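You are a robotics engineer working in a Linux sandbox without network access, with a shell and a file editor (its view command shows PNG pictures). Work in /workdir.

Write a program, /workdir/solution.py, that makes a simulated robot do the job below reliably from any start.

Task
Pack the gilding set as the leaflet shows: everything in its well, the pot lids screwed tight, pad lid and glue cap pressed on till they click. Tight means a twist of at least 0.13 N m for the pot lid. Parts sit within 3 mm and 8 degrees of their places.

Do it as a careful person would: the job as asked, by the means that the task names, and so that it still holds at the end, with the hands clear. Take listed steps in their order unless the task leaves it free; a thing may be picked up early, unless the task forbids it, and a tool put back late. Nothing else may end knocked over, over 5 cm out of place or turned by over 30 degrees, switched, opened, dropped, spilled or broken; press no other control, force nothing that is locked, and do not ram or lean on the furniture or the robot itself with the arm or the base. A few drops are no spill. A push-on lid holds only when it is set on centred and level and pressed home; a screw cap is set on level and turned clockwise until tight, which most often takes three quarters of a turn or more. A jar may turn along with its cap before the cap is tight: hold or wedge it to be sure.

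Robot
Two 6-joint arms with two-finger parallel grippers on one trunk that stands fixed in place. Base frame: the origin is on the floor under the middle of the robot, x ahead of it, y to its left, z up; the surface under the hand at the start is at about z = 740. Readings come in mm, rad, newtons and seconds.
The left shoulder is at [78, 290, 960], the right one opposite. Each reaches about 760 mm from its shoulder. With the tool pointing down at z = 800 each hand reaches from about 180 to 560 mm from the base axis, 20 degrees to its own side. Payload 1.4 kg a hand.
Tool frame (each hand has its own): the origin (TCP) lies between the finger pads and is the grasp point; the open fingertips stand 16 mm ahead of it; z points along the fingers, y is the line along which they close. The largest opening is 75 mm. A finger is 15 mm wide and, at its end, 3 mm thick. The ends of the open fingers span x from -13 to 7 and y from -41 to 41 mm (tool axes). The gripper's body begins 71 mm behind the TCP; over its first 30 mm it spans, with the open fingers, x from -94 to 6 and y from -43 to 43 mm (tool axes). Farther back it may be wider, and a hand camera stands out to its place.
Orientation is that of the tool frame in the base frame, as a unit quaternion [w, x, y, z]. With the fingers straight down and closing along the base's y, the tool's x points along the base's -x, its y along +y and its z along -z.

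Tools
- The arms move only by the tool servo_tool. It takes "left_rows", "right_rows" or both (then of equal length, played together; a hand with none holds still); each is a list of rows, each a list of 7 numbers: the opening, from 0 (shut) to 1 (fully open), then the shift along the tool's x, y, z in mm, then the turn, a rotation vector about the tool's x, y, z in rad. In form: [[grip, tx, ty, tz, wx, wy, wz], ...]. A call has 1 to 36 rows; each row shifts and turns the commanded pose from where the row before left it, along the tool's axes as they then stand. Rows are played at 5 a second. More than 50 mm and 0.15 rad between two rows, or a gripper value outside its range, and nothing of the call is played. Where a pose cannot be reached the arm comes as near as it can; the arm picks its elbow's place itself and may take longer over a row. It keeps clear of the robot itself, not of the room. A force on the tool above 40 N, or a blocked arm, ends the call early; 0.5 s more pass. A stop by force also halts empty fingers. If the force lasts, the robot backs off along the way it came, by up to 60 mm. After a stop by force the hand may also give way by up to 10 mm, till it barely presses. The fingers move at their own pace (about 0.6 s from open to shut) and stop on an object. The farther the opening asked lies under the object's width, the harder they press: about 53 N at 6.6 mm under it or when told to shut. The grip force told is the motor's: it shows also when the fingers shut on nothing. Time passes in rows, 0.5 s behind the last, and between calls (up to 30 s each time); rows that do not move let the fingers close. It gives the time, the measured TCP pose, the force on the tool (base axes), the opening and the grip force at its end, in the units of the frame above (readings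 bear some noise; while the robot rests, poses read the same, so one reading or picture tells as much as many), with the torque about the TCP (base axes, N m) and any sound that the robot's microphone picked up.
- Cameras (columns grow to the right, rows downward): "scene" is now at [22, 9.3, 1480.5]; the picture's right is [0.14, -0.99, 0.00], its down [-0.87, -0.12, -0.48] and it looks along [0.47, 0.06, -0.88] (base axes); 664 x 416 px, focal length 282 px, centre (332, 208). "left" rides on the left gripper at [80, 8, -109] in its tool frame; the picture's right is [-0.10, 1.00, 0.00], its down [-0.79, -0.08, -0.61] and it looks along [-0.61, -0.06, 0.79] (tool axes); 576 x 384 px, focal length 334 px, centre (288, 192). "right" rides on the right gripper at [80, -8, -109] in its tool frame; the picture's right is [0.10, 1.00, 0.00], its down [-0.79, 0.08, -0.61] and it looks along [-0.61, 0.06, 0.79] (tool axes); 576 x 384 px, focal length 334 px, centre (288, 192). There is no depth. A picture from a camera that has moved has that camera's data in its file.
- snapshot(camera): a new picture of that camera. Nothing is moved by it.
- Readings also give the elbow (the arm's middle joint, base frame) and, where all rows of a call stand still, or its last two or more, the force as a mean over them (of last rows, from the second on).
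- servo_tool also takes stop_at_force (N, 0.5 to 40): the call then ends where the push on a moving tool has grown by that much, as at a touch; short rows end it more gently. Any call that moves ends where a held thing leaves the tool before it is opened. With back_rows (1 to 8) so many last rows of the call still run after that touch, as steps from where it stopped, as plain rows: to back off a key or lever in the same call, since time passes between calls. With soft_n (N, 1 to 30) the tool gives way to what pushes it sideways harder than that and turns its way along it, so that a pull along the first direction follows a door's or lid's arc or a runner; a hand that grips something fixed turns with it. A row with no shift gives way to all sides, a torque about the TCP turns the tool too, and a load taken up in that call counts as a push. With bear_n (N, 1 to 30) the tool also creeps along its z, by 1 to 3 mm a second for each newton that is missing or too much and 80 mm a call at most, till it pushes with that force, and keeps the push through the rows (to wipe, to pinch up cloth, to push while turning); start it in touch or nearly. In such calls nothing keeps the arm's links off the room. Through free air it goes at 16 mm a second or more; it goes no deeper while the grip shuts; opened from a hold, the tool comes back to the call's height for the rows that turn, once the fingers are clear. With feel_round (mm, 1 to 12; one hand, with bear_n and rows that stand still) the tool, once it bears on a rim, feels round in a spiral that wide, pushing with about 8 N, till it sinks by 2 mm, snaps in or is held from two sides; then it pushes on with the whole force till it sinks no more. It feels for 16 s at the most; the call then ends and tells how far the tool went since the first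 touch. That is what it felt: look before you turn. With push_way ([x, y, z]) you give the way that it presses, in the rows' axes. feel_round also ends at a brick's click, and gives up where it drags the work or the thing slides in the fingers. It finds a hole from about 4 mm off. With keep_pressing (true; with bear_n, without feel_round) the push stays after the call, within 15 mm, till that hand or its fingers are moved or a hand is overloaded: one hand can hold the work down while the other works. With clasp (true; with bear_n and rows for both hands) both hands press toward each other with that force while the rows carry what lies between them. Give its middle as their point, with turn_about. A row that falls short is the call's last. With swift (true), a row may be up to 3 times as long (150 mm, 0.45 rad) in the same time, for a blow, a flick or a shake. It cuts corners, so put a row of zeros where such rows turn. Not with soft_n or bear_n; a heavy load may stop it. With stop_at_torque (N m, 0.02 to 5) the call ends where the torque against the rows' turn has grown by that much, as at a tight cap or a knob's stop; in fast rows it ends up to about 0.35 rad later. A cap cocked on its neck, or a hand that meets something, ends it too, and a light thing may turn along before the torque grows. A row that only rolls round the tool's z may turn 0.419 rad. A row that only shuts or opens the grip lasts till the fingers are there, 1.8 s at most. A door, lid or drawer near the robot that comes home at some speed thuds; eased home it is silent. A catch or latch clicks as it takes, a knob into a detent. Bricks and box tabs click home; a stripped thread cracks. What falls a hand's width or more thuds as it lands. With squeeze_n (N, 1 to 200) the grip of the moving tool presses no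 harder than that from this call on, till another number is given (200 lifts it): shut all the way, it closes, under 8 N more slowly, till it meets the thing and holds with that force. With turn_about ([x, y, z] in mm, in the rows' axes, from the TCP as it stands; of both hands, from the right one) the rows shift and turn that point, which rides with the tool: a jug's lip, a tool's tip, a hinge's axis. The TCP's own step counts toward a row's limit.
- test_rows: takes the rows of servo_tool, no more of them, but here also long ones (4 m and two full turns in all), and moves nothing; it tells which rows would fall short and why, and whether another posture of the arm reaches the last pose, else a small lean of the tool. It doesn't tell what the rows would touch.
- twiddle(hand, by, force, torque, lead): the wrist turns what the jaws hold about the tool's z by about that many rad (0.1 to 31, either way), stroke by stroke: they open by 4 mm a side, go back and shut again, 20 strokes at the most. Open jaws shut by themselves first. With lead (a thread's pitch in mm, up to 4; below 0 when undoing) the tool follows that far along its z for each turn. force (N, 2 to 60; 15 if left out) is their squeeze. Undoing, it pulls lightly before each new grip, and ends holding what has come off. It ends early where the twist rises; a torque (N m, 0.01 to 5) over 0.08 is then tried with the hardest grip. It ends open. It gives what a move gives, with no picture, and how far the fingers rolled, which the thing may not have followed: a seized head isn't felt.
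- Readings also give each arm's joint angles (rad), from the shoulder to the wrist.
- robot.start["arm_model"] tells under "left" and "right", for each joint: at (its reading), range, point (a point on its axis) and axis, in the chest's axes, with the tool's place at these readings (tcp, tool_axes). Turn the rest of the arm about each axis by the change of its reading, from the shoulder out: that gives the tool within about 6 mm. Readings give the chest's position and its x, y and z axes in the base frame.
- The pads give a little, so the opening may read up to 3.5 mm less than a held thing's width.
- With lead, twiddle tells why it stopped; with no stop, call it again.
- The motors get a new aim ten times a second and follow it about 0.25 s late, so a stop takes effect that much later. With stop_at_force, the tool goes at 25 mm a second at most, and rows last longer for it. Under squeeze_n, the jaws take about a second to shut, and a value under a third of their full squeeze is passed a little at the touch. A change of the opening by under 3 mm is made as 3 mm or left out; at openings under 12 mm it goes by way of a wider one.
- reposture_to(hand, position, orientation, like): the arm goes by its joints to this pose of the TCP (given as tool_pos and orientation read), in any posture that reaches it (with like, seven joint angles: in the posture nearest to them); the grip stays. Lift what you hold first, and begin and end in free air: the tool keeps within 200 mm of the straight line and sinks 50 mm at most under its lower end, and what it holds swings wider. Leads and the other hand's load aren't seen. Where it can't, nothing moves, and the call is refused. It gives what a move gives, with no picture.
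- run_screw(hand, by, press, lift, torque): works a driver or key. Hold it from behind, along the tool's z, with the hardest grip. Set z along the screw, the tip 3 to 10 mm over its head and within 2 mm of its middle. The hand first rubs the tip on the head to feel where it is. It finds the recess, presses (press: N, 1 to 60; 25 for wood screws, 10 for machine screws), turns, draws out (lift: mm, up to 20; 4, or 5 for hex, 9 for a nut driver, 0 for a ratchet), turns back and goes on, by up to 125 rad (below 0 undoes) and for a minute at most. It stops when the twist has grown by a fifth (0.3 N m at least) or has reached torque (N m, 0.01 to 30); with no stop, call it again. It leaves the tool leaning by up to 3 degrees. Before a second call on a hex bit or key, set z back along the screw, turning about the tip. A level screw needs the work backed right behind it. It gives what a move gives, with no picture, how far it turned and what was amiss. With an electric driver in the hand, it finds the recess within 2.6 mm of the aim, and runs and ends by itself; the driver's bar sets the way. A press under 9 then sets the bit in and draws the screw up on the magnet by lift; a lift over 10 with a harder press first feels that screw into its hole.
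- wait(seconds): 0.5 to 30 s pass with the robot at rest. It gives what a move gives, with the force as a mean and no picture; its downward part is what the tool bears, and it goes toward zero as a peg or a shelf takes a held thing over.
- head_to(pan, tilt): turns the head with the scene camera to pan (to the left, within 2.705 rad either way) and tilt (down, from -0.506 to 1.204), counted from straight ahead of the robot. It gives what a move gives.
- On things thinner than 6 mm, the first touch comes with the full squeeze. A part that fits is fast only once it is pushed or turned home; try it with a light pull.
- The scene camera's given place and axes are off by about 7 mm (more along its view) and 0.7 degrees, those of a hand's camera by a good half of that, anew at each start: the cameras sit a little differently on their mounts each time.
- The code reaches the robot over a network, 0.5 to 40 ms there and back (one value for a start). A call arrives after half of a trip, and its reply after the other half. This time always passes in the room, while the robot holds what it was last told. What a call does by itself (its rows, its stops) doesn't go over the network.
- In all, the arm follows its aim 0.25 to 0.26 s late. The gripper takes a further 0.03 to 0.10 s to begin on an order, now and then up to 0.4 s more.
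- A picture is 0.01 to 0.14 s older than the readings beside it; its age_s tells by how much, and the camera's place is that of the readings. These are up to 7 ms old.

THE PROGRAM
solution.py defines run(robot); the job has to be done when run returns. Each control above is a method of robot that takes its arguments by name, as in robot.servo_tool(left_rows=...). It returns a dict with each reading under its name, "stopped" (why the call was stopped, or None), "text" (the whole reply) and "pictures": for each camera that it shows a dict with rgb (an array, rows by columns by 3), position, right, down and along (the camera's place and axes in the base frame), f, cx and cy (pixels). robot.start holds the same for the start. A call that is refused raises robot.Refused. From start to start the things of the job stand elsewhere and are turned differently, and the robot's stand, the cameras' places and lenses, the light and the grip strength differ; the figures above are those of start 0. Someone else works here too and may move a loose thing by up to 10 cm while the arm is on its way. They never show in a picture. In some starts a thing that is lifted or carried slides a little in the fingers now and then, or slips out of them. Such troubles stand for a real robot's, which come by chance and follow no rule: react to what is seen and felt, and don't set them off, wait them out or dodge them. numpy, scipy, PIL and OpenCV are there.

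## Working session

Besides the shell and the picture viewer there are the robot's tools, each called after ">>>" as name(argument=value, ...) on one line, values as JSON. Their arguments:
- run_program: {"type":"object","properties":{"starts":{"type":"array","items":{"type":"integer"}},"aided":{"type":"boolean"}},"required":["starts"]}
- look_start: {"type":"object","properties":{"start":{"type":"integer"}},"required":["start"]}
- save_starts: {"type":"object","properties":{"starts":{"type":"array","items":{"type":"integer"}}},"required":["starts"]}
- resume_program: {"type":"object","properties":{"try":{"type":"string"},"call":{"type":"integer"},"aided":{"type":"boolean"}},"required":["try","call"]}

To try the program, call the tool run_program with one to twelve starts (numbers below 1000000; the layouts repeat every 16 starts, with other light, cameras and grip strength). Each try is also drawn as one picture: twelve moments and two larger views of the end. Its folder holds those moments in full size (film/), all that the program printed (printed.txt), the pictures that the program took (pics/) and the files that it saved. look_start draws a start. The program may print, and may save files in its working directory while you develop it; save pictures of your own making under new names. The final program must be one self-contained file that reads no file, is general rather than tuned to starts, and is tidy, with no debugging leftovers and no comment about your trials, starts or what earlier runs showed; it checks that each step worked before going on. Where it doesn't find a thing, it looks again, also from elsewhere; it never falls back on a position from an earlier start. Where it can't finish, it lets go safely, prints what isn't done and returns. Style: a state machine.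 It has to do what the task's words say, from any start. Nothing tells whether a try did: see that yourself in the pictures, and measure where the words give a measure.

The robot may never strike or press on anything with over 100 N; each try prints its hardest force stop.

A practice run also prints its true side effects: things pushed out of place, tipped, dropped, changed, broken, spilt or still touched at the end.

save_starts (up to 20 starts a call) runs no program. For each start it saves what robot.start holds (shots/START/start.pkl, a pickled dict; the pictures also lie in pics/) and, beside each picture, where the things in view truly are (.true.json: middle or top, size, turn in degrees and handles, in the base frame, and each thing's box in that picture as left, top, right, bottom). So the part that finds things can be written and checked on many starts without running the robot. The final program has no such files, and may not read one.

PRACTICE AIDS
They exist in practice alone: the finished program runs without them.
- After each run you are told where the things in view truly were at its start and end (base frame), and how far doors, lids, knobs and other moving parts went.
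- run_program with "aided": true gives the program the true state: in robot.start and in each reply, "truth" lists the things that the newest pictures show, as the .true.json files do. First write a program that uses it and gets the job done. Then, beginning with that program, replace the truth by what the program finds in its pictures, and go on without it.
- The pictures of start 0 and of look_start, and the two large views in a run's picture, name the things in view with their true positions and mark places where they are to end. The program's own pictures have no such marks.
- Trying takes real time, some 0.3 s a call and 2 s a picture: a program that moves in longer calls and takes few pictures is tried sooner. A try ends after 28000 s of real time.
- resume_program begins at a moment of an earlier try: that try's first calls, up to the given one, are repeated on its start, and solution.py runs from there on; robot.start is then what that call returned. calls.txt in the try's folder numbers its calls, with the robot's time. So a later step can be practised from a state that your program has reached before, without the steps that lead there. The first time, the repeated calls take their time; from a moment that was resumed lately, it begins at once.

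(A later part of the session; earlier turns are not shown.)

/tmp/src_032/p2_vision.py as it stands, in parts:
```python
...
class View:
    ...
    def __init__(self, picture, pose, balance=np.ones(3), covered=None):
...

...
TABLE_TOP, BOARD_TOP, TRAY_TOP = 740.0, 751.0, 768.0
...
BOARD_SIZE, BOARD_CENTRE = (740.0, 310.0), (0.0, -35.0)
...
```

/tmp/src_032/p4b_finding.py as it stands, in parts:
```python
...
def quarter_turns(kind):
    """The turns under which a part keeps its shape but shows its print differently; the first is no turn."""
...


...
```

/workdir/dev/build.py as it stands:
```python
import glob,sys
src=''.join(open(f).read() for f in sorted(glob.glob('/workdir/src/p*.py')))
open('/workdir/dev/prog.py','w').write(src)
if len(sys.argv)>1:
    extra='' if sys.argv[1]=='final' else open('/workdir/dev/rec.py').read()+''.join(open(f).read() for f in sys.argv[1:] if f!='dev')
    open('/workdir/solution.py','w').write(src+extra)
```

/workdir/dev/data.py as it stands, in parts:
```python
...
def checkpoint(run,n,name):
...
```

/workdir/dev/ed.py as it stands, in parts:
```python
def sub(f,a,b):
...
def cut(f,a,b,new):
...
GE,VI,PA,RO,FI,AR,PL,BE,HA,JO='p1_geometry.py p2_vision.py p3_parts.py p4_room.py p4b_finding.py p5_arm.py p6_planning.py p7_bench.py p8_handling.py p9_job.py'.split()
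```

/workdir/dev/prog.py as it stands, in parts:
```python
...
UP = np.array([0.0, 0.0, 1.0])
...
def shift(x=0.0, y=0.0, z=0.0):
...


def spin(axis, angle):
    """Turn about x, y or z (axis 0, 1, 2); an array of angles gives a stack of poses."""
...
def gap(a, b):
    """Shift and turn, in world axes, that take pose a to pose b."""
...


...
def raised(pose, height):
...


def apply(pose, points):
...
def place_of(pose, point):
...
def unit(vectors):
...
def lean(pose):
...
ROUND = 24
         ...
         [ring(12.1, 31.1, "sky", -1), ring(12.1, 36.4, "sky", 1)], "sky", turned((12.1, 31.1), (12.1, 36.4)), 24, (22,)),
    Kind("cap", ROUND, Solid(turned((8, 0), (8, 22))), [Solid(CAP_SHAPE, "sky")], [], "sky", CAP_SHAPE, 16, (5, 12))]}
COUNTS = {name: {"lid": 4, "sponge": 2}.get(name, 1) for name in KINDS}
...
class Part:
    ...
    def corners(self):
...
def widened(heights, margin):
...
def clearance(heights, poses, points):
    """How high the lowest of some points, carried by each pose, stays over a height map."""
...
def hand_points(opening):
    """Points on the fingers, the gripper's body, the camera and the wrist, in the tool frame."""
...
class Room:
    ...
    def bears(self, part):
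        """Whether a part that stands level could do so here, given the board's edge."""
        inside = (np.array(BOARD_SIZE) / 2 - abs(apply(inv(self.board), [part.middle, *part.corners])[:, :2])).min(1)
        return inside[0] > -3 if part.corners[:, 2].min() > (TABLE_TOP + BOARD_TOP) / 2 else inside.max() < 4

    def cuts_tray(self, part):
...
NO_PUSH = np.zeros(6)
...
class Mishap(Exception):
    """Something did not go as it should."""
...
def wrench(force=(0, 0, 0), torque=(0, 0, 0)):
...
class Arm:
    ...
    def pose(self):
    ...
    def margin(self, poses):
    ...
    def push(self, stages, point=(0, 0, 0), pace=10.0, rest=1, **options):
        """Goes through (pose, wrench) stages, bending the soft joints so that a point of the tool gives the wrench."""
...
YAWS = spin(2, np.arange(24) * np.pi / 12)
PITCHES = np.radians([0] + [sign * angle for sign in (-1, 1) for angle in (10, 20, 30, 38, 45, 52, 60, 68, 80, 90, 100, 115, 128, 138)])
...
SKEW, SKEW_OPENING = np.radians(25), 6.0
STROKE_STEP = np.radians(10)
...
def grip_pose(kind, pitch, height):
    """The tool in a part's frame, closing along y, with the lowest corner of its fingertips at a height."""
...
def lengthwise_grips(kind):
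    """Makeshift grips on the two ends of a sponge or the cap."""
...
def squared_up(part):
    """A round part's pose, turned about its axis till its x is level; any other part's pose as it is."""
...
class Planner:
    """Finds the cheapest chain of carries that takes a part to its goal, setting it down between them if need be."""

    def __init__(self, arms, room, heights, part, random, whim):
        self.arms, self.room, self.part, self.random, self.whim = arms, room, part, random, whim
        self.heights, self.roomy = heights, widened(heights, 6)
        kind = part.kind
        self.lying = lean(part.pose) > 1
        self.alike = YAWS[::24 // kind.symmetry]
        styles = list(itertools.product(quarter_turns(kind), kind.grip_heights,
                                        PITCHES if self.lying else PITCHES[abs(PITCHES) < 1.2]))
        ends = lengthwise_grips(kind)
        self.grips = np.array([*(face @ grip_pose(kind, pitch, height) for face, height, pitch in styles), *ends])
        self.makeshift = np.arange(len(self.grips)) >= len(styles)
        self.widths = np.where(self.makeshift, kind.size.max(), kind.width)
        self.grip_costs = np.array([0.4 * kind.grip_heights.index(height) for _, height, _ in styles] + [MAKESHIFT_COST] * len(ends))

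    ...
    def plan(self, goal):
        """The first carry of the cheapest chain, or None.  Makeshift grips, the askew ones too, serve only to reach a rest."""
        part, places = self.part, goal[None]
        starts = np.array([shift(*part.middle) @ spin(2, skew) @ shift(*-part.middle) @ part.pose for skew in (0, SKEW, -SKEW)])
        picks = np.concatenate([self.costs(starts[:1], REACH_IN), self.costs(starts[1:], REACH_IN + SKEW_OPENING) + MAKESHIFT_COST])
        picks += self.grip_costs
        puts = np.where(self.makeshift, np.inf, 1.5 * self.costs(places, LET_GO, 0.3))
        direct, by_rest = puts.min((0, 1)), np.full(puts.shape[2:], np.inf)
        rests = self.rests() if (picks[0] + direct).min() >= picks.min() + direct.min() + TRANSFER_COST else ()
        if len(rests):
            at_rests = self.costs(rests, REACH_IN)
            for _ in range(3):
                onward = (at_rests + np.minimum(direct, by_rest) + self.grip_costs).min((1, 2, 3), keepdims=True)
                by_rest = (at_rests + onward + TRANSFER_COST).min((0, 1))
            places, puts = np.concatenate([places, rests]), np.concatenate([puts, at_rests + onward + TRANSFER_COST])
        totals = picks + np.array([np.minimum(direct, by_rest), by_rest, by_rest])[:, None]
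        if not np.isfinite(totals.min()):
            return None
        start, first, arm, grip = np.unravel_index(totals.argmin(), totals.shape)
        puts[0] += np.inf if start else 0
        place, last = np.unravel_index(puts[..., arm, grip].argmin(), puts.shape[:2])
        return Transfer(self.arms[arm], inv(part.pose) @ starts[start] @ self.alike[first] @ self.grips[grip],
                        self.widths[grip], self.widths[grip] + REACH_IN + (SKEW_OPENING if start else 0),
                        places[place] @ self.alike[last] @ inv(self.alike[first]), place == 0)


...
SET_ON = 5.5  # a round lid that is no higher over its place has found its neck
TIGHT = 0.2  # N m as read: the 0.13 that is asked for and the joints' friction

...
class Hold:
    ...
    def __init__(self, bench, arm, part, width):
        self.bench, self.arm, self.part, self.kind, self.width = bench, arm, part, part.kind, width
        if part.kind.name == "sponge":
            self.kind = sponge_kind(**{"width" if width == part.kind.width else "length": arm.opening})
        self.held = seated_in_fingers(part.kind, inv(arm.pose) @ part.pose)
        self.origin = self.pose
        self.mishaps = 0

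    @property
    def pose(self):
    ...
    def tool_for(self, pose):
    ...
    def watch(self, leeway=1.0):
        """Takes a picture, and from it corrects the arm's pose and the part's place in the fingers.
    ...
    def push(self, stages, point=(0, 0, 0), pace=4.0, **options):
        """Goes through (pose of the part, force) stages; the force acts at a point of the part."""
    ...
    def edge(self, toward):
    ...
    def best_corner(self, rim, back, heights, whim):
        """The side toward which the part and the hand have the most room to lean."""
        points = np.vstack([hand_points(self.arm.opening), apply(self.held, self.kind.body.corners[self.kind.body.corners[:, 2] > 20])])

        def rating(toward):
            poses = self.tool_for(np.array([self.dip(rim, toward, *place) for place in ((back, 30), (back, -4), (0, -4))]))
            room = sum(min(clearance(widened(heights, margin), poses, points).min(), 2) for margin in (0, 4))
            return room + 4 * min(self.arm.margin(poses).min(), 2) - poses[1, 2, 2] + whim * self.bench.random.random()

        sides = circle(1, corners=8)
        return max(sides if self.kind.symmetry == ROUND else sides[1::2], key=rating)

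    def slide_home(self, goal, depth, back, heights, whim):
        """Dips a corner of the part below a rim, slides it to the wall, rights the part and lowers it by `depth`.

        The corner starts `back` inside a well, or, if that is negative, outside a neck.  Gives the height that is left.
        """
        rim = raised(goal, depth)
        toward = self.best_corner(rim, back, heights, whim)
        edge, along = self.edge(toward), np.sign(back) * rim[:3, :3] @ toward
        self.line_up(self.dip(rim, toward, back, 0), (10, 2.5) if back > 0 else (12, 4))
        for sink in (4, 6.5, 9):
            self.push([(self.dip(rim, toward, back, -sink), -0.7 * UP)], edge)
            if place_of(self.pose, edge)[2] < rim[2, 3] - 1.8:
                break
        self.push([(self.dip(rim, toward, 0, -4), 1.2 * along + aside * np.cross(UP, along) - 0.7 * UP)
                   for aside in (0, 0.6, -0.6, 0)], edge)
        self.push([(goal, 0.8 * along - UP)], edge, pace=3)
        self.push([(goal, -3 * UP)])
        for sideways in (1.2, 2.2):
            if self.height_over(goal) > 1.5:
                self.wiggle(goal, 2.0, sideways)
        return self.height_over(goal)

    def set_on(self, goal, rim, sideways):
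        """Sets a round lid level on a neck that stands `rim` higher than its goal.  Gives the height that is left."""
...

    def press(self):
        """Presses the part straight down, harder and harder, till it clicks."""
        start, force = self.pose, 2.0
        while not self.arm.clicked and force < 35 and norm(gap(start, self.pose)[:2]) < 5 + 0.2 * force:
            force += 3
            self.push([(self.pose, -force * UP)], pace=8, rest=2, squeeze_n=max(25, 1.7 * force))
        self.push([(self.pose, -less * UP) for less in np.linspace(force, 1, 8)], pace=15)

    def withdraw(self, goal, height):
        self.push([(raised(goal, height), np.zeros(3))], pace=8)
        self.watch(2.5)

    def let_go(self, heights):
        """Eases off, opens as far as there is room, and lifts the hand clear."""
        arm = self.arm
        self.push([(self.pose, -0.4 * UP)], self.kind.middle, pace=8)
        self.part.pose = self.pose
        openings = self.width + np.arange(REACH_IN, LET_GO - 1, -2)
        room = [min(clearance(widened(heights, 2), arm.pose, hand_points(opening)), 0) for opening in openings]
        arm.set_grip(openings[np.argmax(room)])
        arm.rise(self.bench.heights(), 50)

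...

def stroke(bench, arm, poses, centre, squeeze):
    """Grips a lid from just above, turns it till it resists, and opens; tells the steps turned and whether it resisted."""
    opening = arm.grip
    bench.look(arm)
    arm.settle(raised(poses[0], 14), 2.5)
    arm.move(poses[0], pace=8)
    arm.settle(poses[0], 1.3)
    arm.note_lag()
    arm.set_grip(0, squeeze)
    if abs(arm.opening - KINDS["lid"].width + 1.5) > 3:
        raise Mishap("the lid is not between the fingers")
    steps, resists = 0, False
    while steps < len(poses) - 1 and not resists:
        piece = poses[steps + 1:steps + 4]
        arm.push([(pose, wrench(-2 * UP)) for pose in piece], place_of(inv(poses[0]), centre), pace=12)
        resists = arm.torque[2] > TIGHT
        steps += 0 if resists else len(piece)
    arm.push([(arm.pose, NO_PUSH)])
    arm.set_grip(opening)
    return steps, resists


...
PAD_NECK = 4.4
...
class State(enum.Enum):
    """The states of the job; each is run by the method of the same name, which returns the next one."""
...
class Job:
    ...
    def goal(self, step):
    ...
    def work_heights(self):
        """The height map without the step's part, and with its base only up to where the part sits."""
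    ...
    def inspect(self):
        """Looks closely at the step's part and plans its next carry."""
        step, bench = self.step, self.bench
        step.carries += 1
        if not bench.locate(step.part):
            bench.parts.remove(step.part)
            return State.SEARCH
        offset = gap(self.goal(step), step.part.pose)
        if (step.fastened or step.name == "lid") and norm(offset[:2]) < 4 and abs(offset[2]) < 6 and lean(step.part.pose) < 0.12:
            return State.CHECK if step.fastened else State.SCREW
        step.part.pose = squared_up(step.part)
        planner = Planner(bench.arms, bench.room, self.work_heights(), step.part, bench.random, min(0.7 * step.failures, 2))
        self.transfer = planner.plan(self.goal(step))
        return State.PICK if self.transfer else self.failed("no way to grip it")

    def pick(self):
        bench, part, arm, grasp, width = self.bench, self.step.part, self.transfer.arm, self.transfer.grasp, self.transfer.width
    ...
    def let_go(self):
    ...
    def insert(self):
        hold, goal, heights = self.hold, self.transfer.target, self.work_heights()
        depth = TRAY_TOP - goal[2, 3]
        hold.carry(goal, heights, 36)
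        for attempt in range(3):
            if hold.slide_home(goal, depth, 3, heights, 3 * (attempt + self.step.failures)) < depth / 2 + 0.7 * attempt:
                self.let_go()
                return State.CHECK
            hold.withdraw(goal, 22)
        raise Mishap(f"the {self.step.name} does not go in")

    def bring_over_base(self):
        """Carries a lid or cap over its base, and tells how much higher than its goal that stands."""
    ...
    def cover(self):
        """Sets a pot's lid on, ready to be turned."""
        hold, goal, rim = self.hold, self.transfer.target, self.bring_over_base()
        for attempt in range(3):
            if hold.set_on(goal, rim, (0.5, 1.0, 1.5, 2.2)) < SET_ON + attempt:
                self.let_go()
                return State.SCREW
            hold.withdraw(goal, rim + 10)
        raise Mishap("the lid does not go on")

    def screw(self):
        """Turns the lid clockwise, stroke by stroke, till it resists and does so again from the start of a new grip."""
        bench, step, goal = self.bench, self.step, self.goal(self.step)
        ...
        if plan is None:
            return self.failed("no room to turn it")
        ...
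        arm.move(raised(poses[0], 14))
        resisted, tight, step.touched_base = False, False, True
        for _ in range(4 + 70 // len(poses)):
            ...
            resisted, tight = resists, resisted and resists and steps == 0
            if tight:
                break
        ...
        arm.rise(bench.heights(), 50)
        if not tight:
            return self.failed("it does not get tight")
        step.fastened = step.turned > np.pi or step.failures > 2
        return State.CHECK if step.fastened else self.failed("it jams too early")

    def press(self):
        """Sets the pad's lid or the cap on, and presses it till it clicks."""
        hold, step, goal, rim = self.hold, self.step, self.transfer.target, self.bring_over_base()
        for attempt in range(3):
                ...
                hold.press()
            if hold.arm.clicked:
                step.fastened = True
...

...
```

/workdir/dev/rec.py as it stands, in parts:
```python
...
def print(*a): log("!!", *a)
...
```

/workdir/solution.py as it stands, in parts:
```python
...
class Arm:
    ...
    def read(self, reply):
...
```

```bash
cd /workdir/dev; cat ed.py; cat > e40.py <<'E'
from ed import *
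sub(PA,'CAP_SHAPE, 16, (5, 12))','CAP_SHAPE, 16, (8, 12))')
# pressing
cut(HA,'    def press(self):','    def let_go(self, heights):','''    def press(self):
        """Presses the part straight down, harder and harder, till it clicks; then eases back."""
        start, force = self.pose, 2.0
        try:
            while not self.arm.clicked and force < 32 and norm(gap(start, self.pose)[:2]) < 5 + 0.2 * force:
                force += 3
                self.push([(self.pose, -force * UP)], pace=8, rest=2, squeeze_n=max(25, 1.7 * force))
        finally:
            self.push([(raised(start, -2), -UP)], pace=8)

    def withdraw(self, goal, height, attempt):
        """Lifts the part off after a miss, and takes another guess at its distance from the camera."""
        self.push([(raised(goal, height), np.zeros(3))], pace=8)
        self.watch(2.5)
        self.held = shift(*SECOND_GUESSES[attempt] * unit(self.arm.mount[:3, 3] - self.held[:3, 3])) @ self.held

''')
sub(HA,'TIGHT = 0.2','SECOND_GUESSES = (4.0, -6.0, 2.0)  # steps toward the camera, after each attempt\nTIGHT = 0.2')
sub(HA,'        self.mishaps = 0\n','        self.mishaps = 0\n        self.tried_sides = []\n')
sub(HA,'''"""The side toward which the part and the hand have the most room to lean."""''','''"""The side toward which the part and the hand have the most room to lean, best one not yet tried."""''')
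sub(HA,'''            return room + 4 * min(self.arm.margin(poses).min(), 2) - poses[1, 2, 2] + whim * self.bench.random.random()
''','''            fancy = whim * self.bench.random.random() - 4 * sum(side @ toward > 0.5 for side in self.tried_sides)
            return room + 4 * min(self.arm.margin(poses).min(), 2) - poses[1, 2, 2] + fancy
''')
sub(HA,'''        toward = self.best_corner(rim, back, heights, whim)
''','''        toward = self.best_corner(rim, back, heights, whim)
        self.tried_sides.append(toward)
''')
cut(HA,'def stroke(bench','    opening = arm.grip','''def stroke(bench, arm, poses, centre, squeeze, stride):
    """Grips a lid from just above, turns it till it resists, and opens; tells the steps turned and the last twist."""
''')
cut(HA,'    steps, resists = 0, False','    arm.push([(arm.pose, NO_PUSH)])','''    steps, twist, width = 0, 0.0, arm.opening
    while steps < len(poses) - 1:
        piece = poses[steps + 1:steps + 1 + stride]
        arm.push([(pose, wrench(-2 * UP)) for pose in piece], place_of(inv(poses[0]), centre), pace=12)
        twist = arm.torque[2]
        if twist > TIGHT or arm.opening < width - 1:
            break
        steps += len(piece)
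''')
sub(HA,'    return steps, resists','    return steps, twist')
cut(JO,'        resisted, tight, step.touched_base','            if tight:','''        resisted, tight, step.touched_base, step.part.pose = False, False, True, raised(goal, 1.5)
        for _ in range(4 + 70 // len(poses)):
            steps, twist = stroke(bench, arm, poses, goal[:3, 3], min(35 + 5 * step.failures, 45), 1 if resisted or step.failures else 3)
            step.turned += steps * STROKE_STEP
            resisted, tight = steps < len(poses) - 1, resisted and steps < 3 and twist > TIGHT
''')
sub(JO,'''        if not tight:
''','''        if not tight:
            step.turned = 0.0
''')
cut(JO,'        offset = gap(self.goal(step), step.part.pose)\n        if (step.fastened or step.name','        return State.PICK if','''        offset = gap(self.goal(step), step.part.pose)
        astray = max(norm(offset[:2]) / 4, abs(offset[2]) / 6, lean(step.part.pose) / 0.12)
        if (step.fastened or step.name == "lid") and astray < (2.5 if step.turned else 1):
            return State.CHECK if step.fastened else State.SCREW
        step.part.pose = squared_up(step.part)
        heights, whim = self.work_heights(), min(0.7 * step.failures, 2)
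        plans = (Planner(bench, heights, step.part, whim, attempt > 0).plan(self.goal(step)) for attempt in range(16))
        self.transfer = next(filter(None, plans), None)
''')
sub(JO,'''hold.slide_home(goal, depth, 3, heights, 3 * (attempt + self.step.failures)) < depth / 2 + 0.7 * attempt:''','''hold.slide_home(goal, depth, 3 + 0.5 * attempt, heights, 3 * self.step.failures) < depth / 2 + 0.7 * attempt:''')
sub(JO,'hold.withdraw(goal, 22)','hold.withdraw(goal, 22, attempt)')
sub(JO,'''            hold.withdraw(goal, rim + 10)
        raise Mishap("the lid''','''            hold.withdraw(goal, rim + 10, attempt)
        raise Mishap("the lid''')
cut(JO,'        hold, step, goal, rim = self.hold, self.step, self.transfer.target','            if hold.arm.clicked:','''        hold, step, goal, heights, rim = self.hold, self.step, self.transfer.target, self.work_heights(), self.bring_over_base()
        for attempt in range(3):
            if step.name == "cap":
                left = hold.set_on(goal, rim, (0.5, 0.8))
            else:
                left = hold.slide_home(goal, PAD_NECK, -3.2 - 0.7 * attempt, heights, 3 * step.failures)
            if left < rim / 2 + 2 and clearance(heights, hold.tool_for(goal), hand_points(hold.arm.opening)) > -1:
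                hold.press()
''')
sub(JO,'''            hold.withdraw(goal, rim + 10)
        raise Mishap(f"the {step.name} does not click''','''            hold.withdraw(goal, rim + 10, attempt)
        raise Mishap(f"the {step.name} does not click''')
# planner
cut(PL,'    def __init__(self, arms, room, heights, part, random, whim):','        self.makeshift =','''    def __init__(self, bench, heights, part, whim, varied):
        """A varied planner tries grips that lie between the usual ones."""
        self.arms, self.room, self.random, self.part, self.whim = bench.arms, bench.room, bench.random, part, whim
        self.heights, self.roomy = heights, widened(heights, 6)
        kind = part.kind
        tip, turn, lift, skew = varied * self.random.uniform([-0.07, 0, 0, -0.2], [0.07, 0.26, 2, 0.26])
        self.lying, self.skew = lean(part.pose) > 1, SKEW + skew
        self.alike = YAWS[::24 // kind.symmetry] @ spin(2, turn if kind.symmetry == ROUND else 0)
        styles = list(itertools.product(quarter_turns(kind), kind.grip_heights,
                                        PITCHES if self.lying else PITCHES[abs(PITCHES) < 1.2]))
        ends = lengthwise_grips(kind)
        self.grips = np.array([*(face @ grip_pose(kind, pitch + tip, height + lift) for face, height, pitch in styles), *ends])
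''')
sub(PL,'for skew in (0, SKEW, -SKEW)])','for skew in (0, self.skew, -self.skew)])')
sub(PL,'''        picks += self.grip_costs
''','''        picks += self.grip_costs
        if not np.isfinite(picks.min()):
            return None
''')
sub(RO,'''        """Whether a part that stands level could do so here, given the board's edge."""
        inside = (np.array(BOARD_SIZE) / 2 - abs(apply(inv(self.board), [part.middle, *part.corners])[:, :2])).min(1)
        return inside[0] > -3 if part.corners[:, 2].min() > (TABLE_TOP + BOARD_TOP) / 2 else inside.max() < 4
''','''        """Whether a part that stands level could do so here, given the board's edge."""
        inside = (np.array(BOARD_SIZE) / 2 - abs(apply(inv(self.board), [part.middle, *part.corners])[:, :2])).min(1)
        return inside[0] > -3 if part.corners[:, 2].min() > BOARD_TOP - 1.5 else inside.max() < 4
''')
E
./py e40.py; ./py build.py; cat plans.py; sed -n 1,113p ../src/p4b_finding.py; grep -n "BOARD_TOP =\|TABLE_TOP\b.*=" ../src/p2_vision.py
```

```text
def sub(f,a,b):
    f='/workdir/src/'+f if not f.startswith('/') else f
    s=open(f).read(); assert s.count(a)==1,(f,a,s.count(a)); open(f,'w').write(s.replace(a,b)) 
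def cut(f,a,b,new):
    f='/workdir/src/'+f if not f.startswith('/') else f
    s=open(f).read(); assert s.count(a)==1,(f,a,s.count(a)); i=s.index(a); j=s.index(b,i) if b else len(s); open(f,'w').write(s[:i]+new+s[j:])
GE,VI,PA,RO,FI,AR,PL,BE,HA,JO='p1_geometry.py p2_vision.py p3_parts.py p4_room.py p4b_finding.py p5_arm.py p6_planning.py p7_bench.py p8_handling.py p9_job.py'.split()
from data import *
import sys,os,time
CK={int(r.split('start')[1])%16:(os.path.basename(r),0,'final') for r in sorted(glob.glob('/workdir/runs/0*_start*')) if os.path.exists(r+'/ck/0_final.pkl')}
def first(run):
    n=min(int(f.split('_')[0]) for f in os.listdir(f'/workdir/runs/{run}/ck') if 'choose' in f); return run,n,'choose'
for k,r in {0:'024_start16',1:'026_start33',3:'026_start19',6:'026_start22'}.items():
    if k not in CK: CK[k]=first(r)
for r in sorted(glob.glob('/workdir/runs/029_start*')):
    r=os.path.basename(r); CK[int(r.split('start')[1])%16]=first(r)
def simulate(L,only=None):
    job=checkpoint(*CK[L]); b=job.bench; b.room=Room(b.room.tray,b.room.leaflet); out=[]
    for step in job.steps:
        job.step=step; goal=job.goal(step)
        free=[p for p in b.parts if p.kind.name==step.name and all(o.part is not p for o in job.steps)]
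        step.part=part=min(free,key=lambda p:norm(p.middle-goal[:3,3])); s=''; at=part.middle.round()
        for i in range(5 if only is None or step.name in only else 0):
            part.pose=squared_up(part); t0=time.time()
            t=Planner(b.arms,b.room,job.work_heights(),part,b.random,0).plan(goal)
            if t is None: s+=f'FAIL{at[:2]}'; break
            P=part.pose@t.grasp; s+=t.arm.hand[0]+f'{57.3*np.arccos(-P[2,2]):.0f}'
            if t.width!=part.kind.width: s+='E'
            if t.opening>t.width+15: s+='S'
            if t.arm.margin(P)<1.5: s+='!'
            if time.time()-t0>6: s+=f'({time.time()-t0:.0f}s)'
            part.pose=t.target
            if t.final: break
        part.pose=goal
        if step.name=='lid' and only is None:
            p=plan_strokes(b.arms,job.work_heights(),goal,b.random,0); s+='/'+('NONE' if p is None else p[0].hand[0]+str(len(p[1])))
        if s: out.append(f'{step.name[:5]}:{s}')
    print(L,' '.join(out),flush=True)
if __name__=='__main__':
    for L in map(int,sys.argv[1].split(',')) if sys.argv[1]!='all' else sorted(CK): simulate(L,sys.argv[2:] or None)


# ------------------------------------------------------------------------------------------- finding the parts

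# How far a fit may change a part's height and its tilt.
STIFF, AT_HEIGHT, SLOPING, LOOSE = (0.3, 0.012), (0.3, 0.1), (2.0, 0.08), (6.0, 0.25)
PLAUSIBLE, CLEAR, CERTAIN = 0.55, 0.8, 0.92


@dataclass(eq=False)
class Sighting(Part):
    """A part as fitted to a picture.  A rating of 1 is as good as its kind usually gets; evidence counts edges."""
    rating: float = 0.0
    evidence: float = 0.0
    freedom: tuple = STIFF


def freedom_of(part):
    return SLOPING if abs(wrap(lean(part.pose), np.pi / 2)) > 0.08 else STIFF


def quarter_turns(kind):
    """The turns under which a part keeps its shape but shows its print differently; the first is no turn."""
    return spin(2, np.arange(4 if kind.symmetry == 1 else 1) * np.pi / 2)


def resting(kind, poses):
    poses = np.array(poses).reshape(-1, 4, 4)
    poses[:, 2, 3] = -apply(poses, kind.body.corners)[..., 2].min(1)
    return poses


def postures(kind):
    """How a part can stand, and how it can lie, on a level plane, with every turn that looks different."""
    turns = spin(2, np.arange(24) * np.pi / 12)
    standing = turns[:24 // (4 if kind.symmetry == 1 else kind.symmetry)]
    lying = turns[:{"lid": 0, "pad": 0, "pad lid": 0, "sponge": 12, "cap": 12}.get(kind.name, 24)] @ spin(0, np.pi / 2)
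    return resting(kind, standing), resting(kind, lying)


POSTURES = {name: postures(kind) for name, kind in KINDS.items()}
USUAL_SHARE = {"gold pot": 0.55, "magenta pot": 0.66, "blue pot": 0.66, "green pot": 0.66, "brush": 0.7, "dropper": 0.7, "star": 0.75}


def inner_pixels(hull):
    """Pixels spread over a convex outline."""
    corners = hull[np.linspace(0, len(hull) - 1, 10).astype(int), 0]
    middle = centroid(hull)
    return np.vstack([middle + (corners - middle) * share for share in (0.45, 0.8)])


def sight(view, kind, pose, freedom=STIFF, reach=3.0, unhidden=lambda outline, pose: outline):
    """Fits a part to a picture, from a guess that may be off by `reach` mm."""
    pixels = np.clip(reach * view.focal / norm(pose[:3, 3] - view.pose[:3, 3]), 2.5, 16)
    twist = 0.001 if kind.symmetry == ROUND and lean(pose) < 1 else 0.2
    fit = fit_pose([view], pose, lambda view, pose: unhidden(kind.outline(view, pose), pose), (pixels, max(pixels / 2, 2), 1.7, 1.5),
                   [reach, reach, *freedom, freedom[1], twist], pivot=kind.middle)
    colour = 1.0
    if kind.colour != "clear" and not kind.banded:
        colour = 0.55 + 0.45 * min(sample(view.maps[kind.colour], inner_pixels(kind.patch_in(view, fit.pose))).mean() / 0.3, 1)
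    rating = colour * fit.count / (fit.count / max(fit.share, 0.01) + 8) / USUAL_SHARE.get(kind.name, 0.85)
    return Sighting(kind, fit.pose, rating, rating * fit.count ** 0.5, freedom)


def slide_to(view, pose, plane, point, pixel):
    """The pose slid along a plane till a point of it shows at a pixel."""
    eye, ray, anchor = view.pose[:3, 3], view.rays(pixel), place_of(pose, point)
    return shift(*eye + ray * ((anchor - eye) @ plane[:3, 2]) / (ray @ plane[:3, 2]) - anchor) @ pose


def scan(view, kind, plane, posture, pixel):
    """The place on a plane, near a pixel, where a part in some posture best meets the edges and its colour."""
    centre = kind.patch.mean(0)
    pose = slide_to(view, plane @ posture, plane, centre, pixel)
    outline = kind.outline(view, pose)
    points = apply(pose, outline.points)
    pixels = view.project(points)
    along = view.project(points + 0.2 * outline.tangents @ pose[:3, :3].T) - pixels
    directions = np.round(np.arctan2(along[:, 0], -along[:, 1]) * 8 / np.pi).astype(int) % 8
    span = 18 * view.focal / norm(pose[:3, 3] - view.pose[:3, 3])
    steps = np.round(np.linspace(-span, span, 25)).astype(int)

    def window(pixels):
        x, y = np.round(pixels).astype(int).T[..., None, None]
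        return np.clip(y + steps[:, None], 0, view.rgb.shape[0] - 1), np.clip(x + steps, 0, view.rgb.shape[1] - 1)

    score = view.edge_maps[(directions[:, None, None], *window(pixels))].mean(0)
    if kind.colour != "clear":
        score *= 0.3 + view.maps[kind.colour][window(inner_pixels(kind.patch_in(view, pose)))].mean(0)
    row, column = np.unravel_index(score.argmax(), score.shape)
    return score.max(), slide_to(view, pose, plane, centre, pixel + steps[[column, row]])


def clear_lid_spots(room, view):
    """Pixels at which thin bright lines form a square of the pad lid's size."""
    pale = cv2.GaussianBlur(view.rgb.min(2), (0, 0), 0.8)
    lines = np.clip(pale / (cv2.medianBlur(np.clip(pale, 0, 255).astype(np.uint8), 9) + 10.0) - 0.96, 0, 0.12)
    x, y = np.meshgrid(*[np.arange(-240, 240, 1.25)] * 2)
    points = np.stack([x, y, np.full(x.shape, 11.5)], -1) + view.on_level(view.centre * [1, 0.6], BOARD_TOP)
    plan = sample((lines * cv2.erode(view.open, np.ones((7, 7)))).astype(np.float32), view.project(points))
    best = np.zeros(plan.shape, np.float32)
    for turn in np.arange(12) * np.pi / 24:
        sides = []
        for quarter in range(4):
            side = apply(spin(2, turn + quarter * np.pi / 2), [(17, -14, 0), (17, 14, 0)])[:, :2] / 1.25 + 20
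            stroke = cv2.line(np.zeros((41, 41), np.float32), *(side * 16).astype(int), 1.0, 2, cv2.LINE_8, 4)
            sides.append(cv2.filter2D(plan, -1, stroke / stroke.sum()))
        best = np.maximum(best, np.sort(sides, axis=0)[:2].mean(0))
    rows, columns = np.nonzero((best == cv2.dilate(best, np.ones((25, 25)))) & (best > 0.008))
    spots = [points[rows[i], columns[i]] for i in np.argsort(-best[rows, columns])]
    return [view.project(spot) for spot in spots if room.in_the_open(spot, view.pose[:3, 3])][:8]


307:TABLE_TOP, BOARD_TOP, TRAY_TOP = 740.0, 751.0, 768.0
```

```bash
cd /workdir/dev; cat > e41.py <<'E'
from ed import *
sub(JO,'astray < (2.5 if step.turned else 1)','astray < (2.5 if step.turned > np.pi / 2 else 1)')
sub('/workdir/dev/plans.py','t=Planner(b.arms,b.room,job.work_heights(),part,b.random,0).plan(goal)','''t,k=next(((t,k) for k in range(16) for t in [Planner(b,job.work_heights(),part,0,k>0).plan(goal)] if t),(None,0)); s+=f'<{k}>' if k else '' ''')
E
./py e41.py; ./py build.py; cat > t_fb.py <<'E'
from data import *
import time
for run,n,st,name in (('032_start71',977,'choose','cap'),('032_start84',1025,'finish','lid')):
    job=checkpoint(run,n,st); b=job.bench
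    step=[s for s in job.steps if s.name==name and not s.done][0]; job.step=step
    if step.part is None: step.part=[p for p in b.parts if p.kind.name==name][0]
    print(run,step,step.part.middle)
    step.part.pose=squared_up(step.part); H=job.work_heights(); res=[]; t0=time.time()
    for k in range(16):
        t=Planner(b,H,step.part,0,k>0).plan(job.goal(step)); res.append(t and f'{t.arm.hand[0]}{t.arm.margin(step.part.pose@t.grasp):.1f}')
    print(res,time.time()-t0)
E
./py t_fb.py
```

```text
032_start71 cap onto the dropper [662.56 -21.39 748.06]
[None, None, 'r2.1', None, None, None, None, None, None, None, None, None, None, None, None, None] 2.7907419204711914
032_start84 lid onto the blue pot [690.23 410.87 745.51]
[None, 'l3.1', None, 'l5.3', 'l6.1', None, None, 'l4.5', 'l2.0', 'l3.4', 'l4.7', 'l5.6', 'l1.7', 'l6.1', None, None] 0.8945121765136719
```

```bash
cd /workdir/dev; sed -i 's/for attempt in range(16))/for attempt in range(30))/' ../src/p9_job.py; ./py build.py dev; rm -rf /tmp/src_034; cp -r ../src /tmp/src_034; df -h /workdir | tail -1; du -sh ../runs; ./py -c "
import ast;ast.parse(open('/workdir/solution.py').read())"
```

```text
/dev/vda        252G   23G   60G  28% /
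20G	../runs
```

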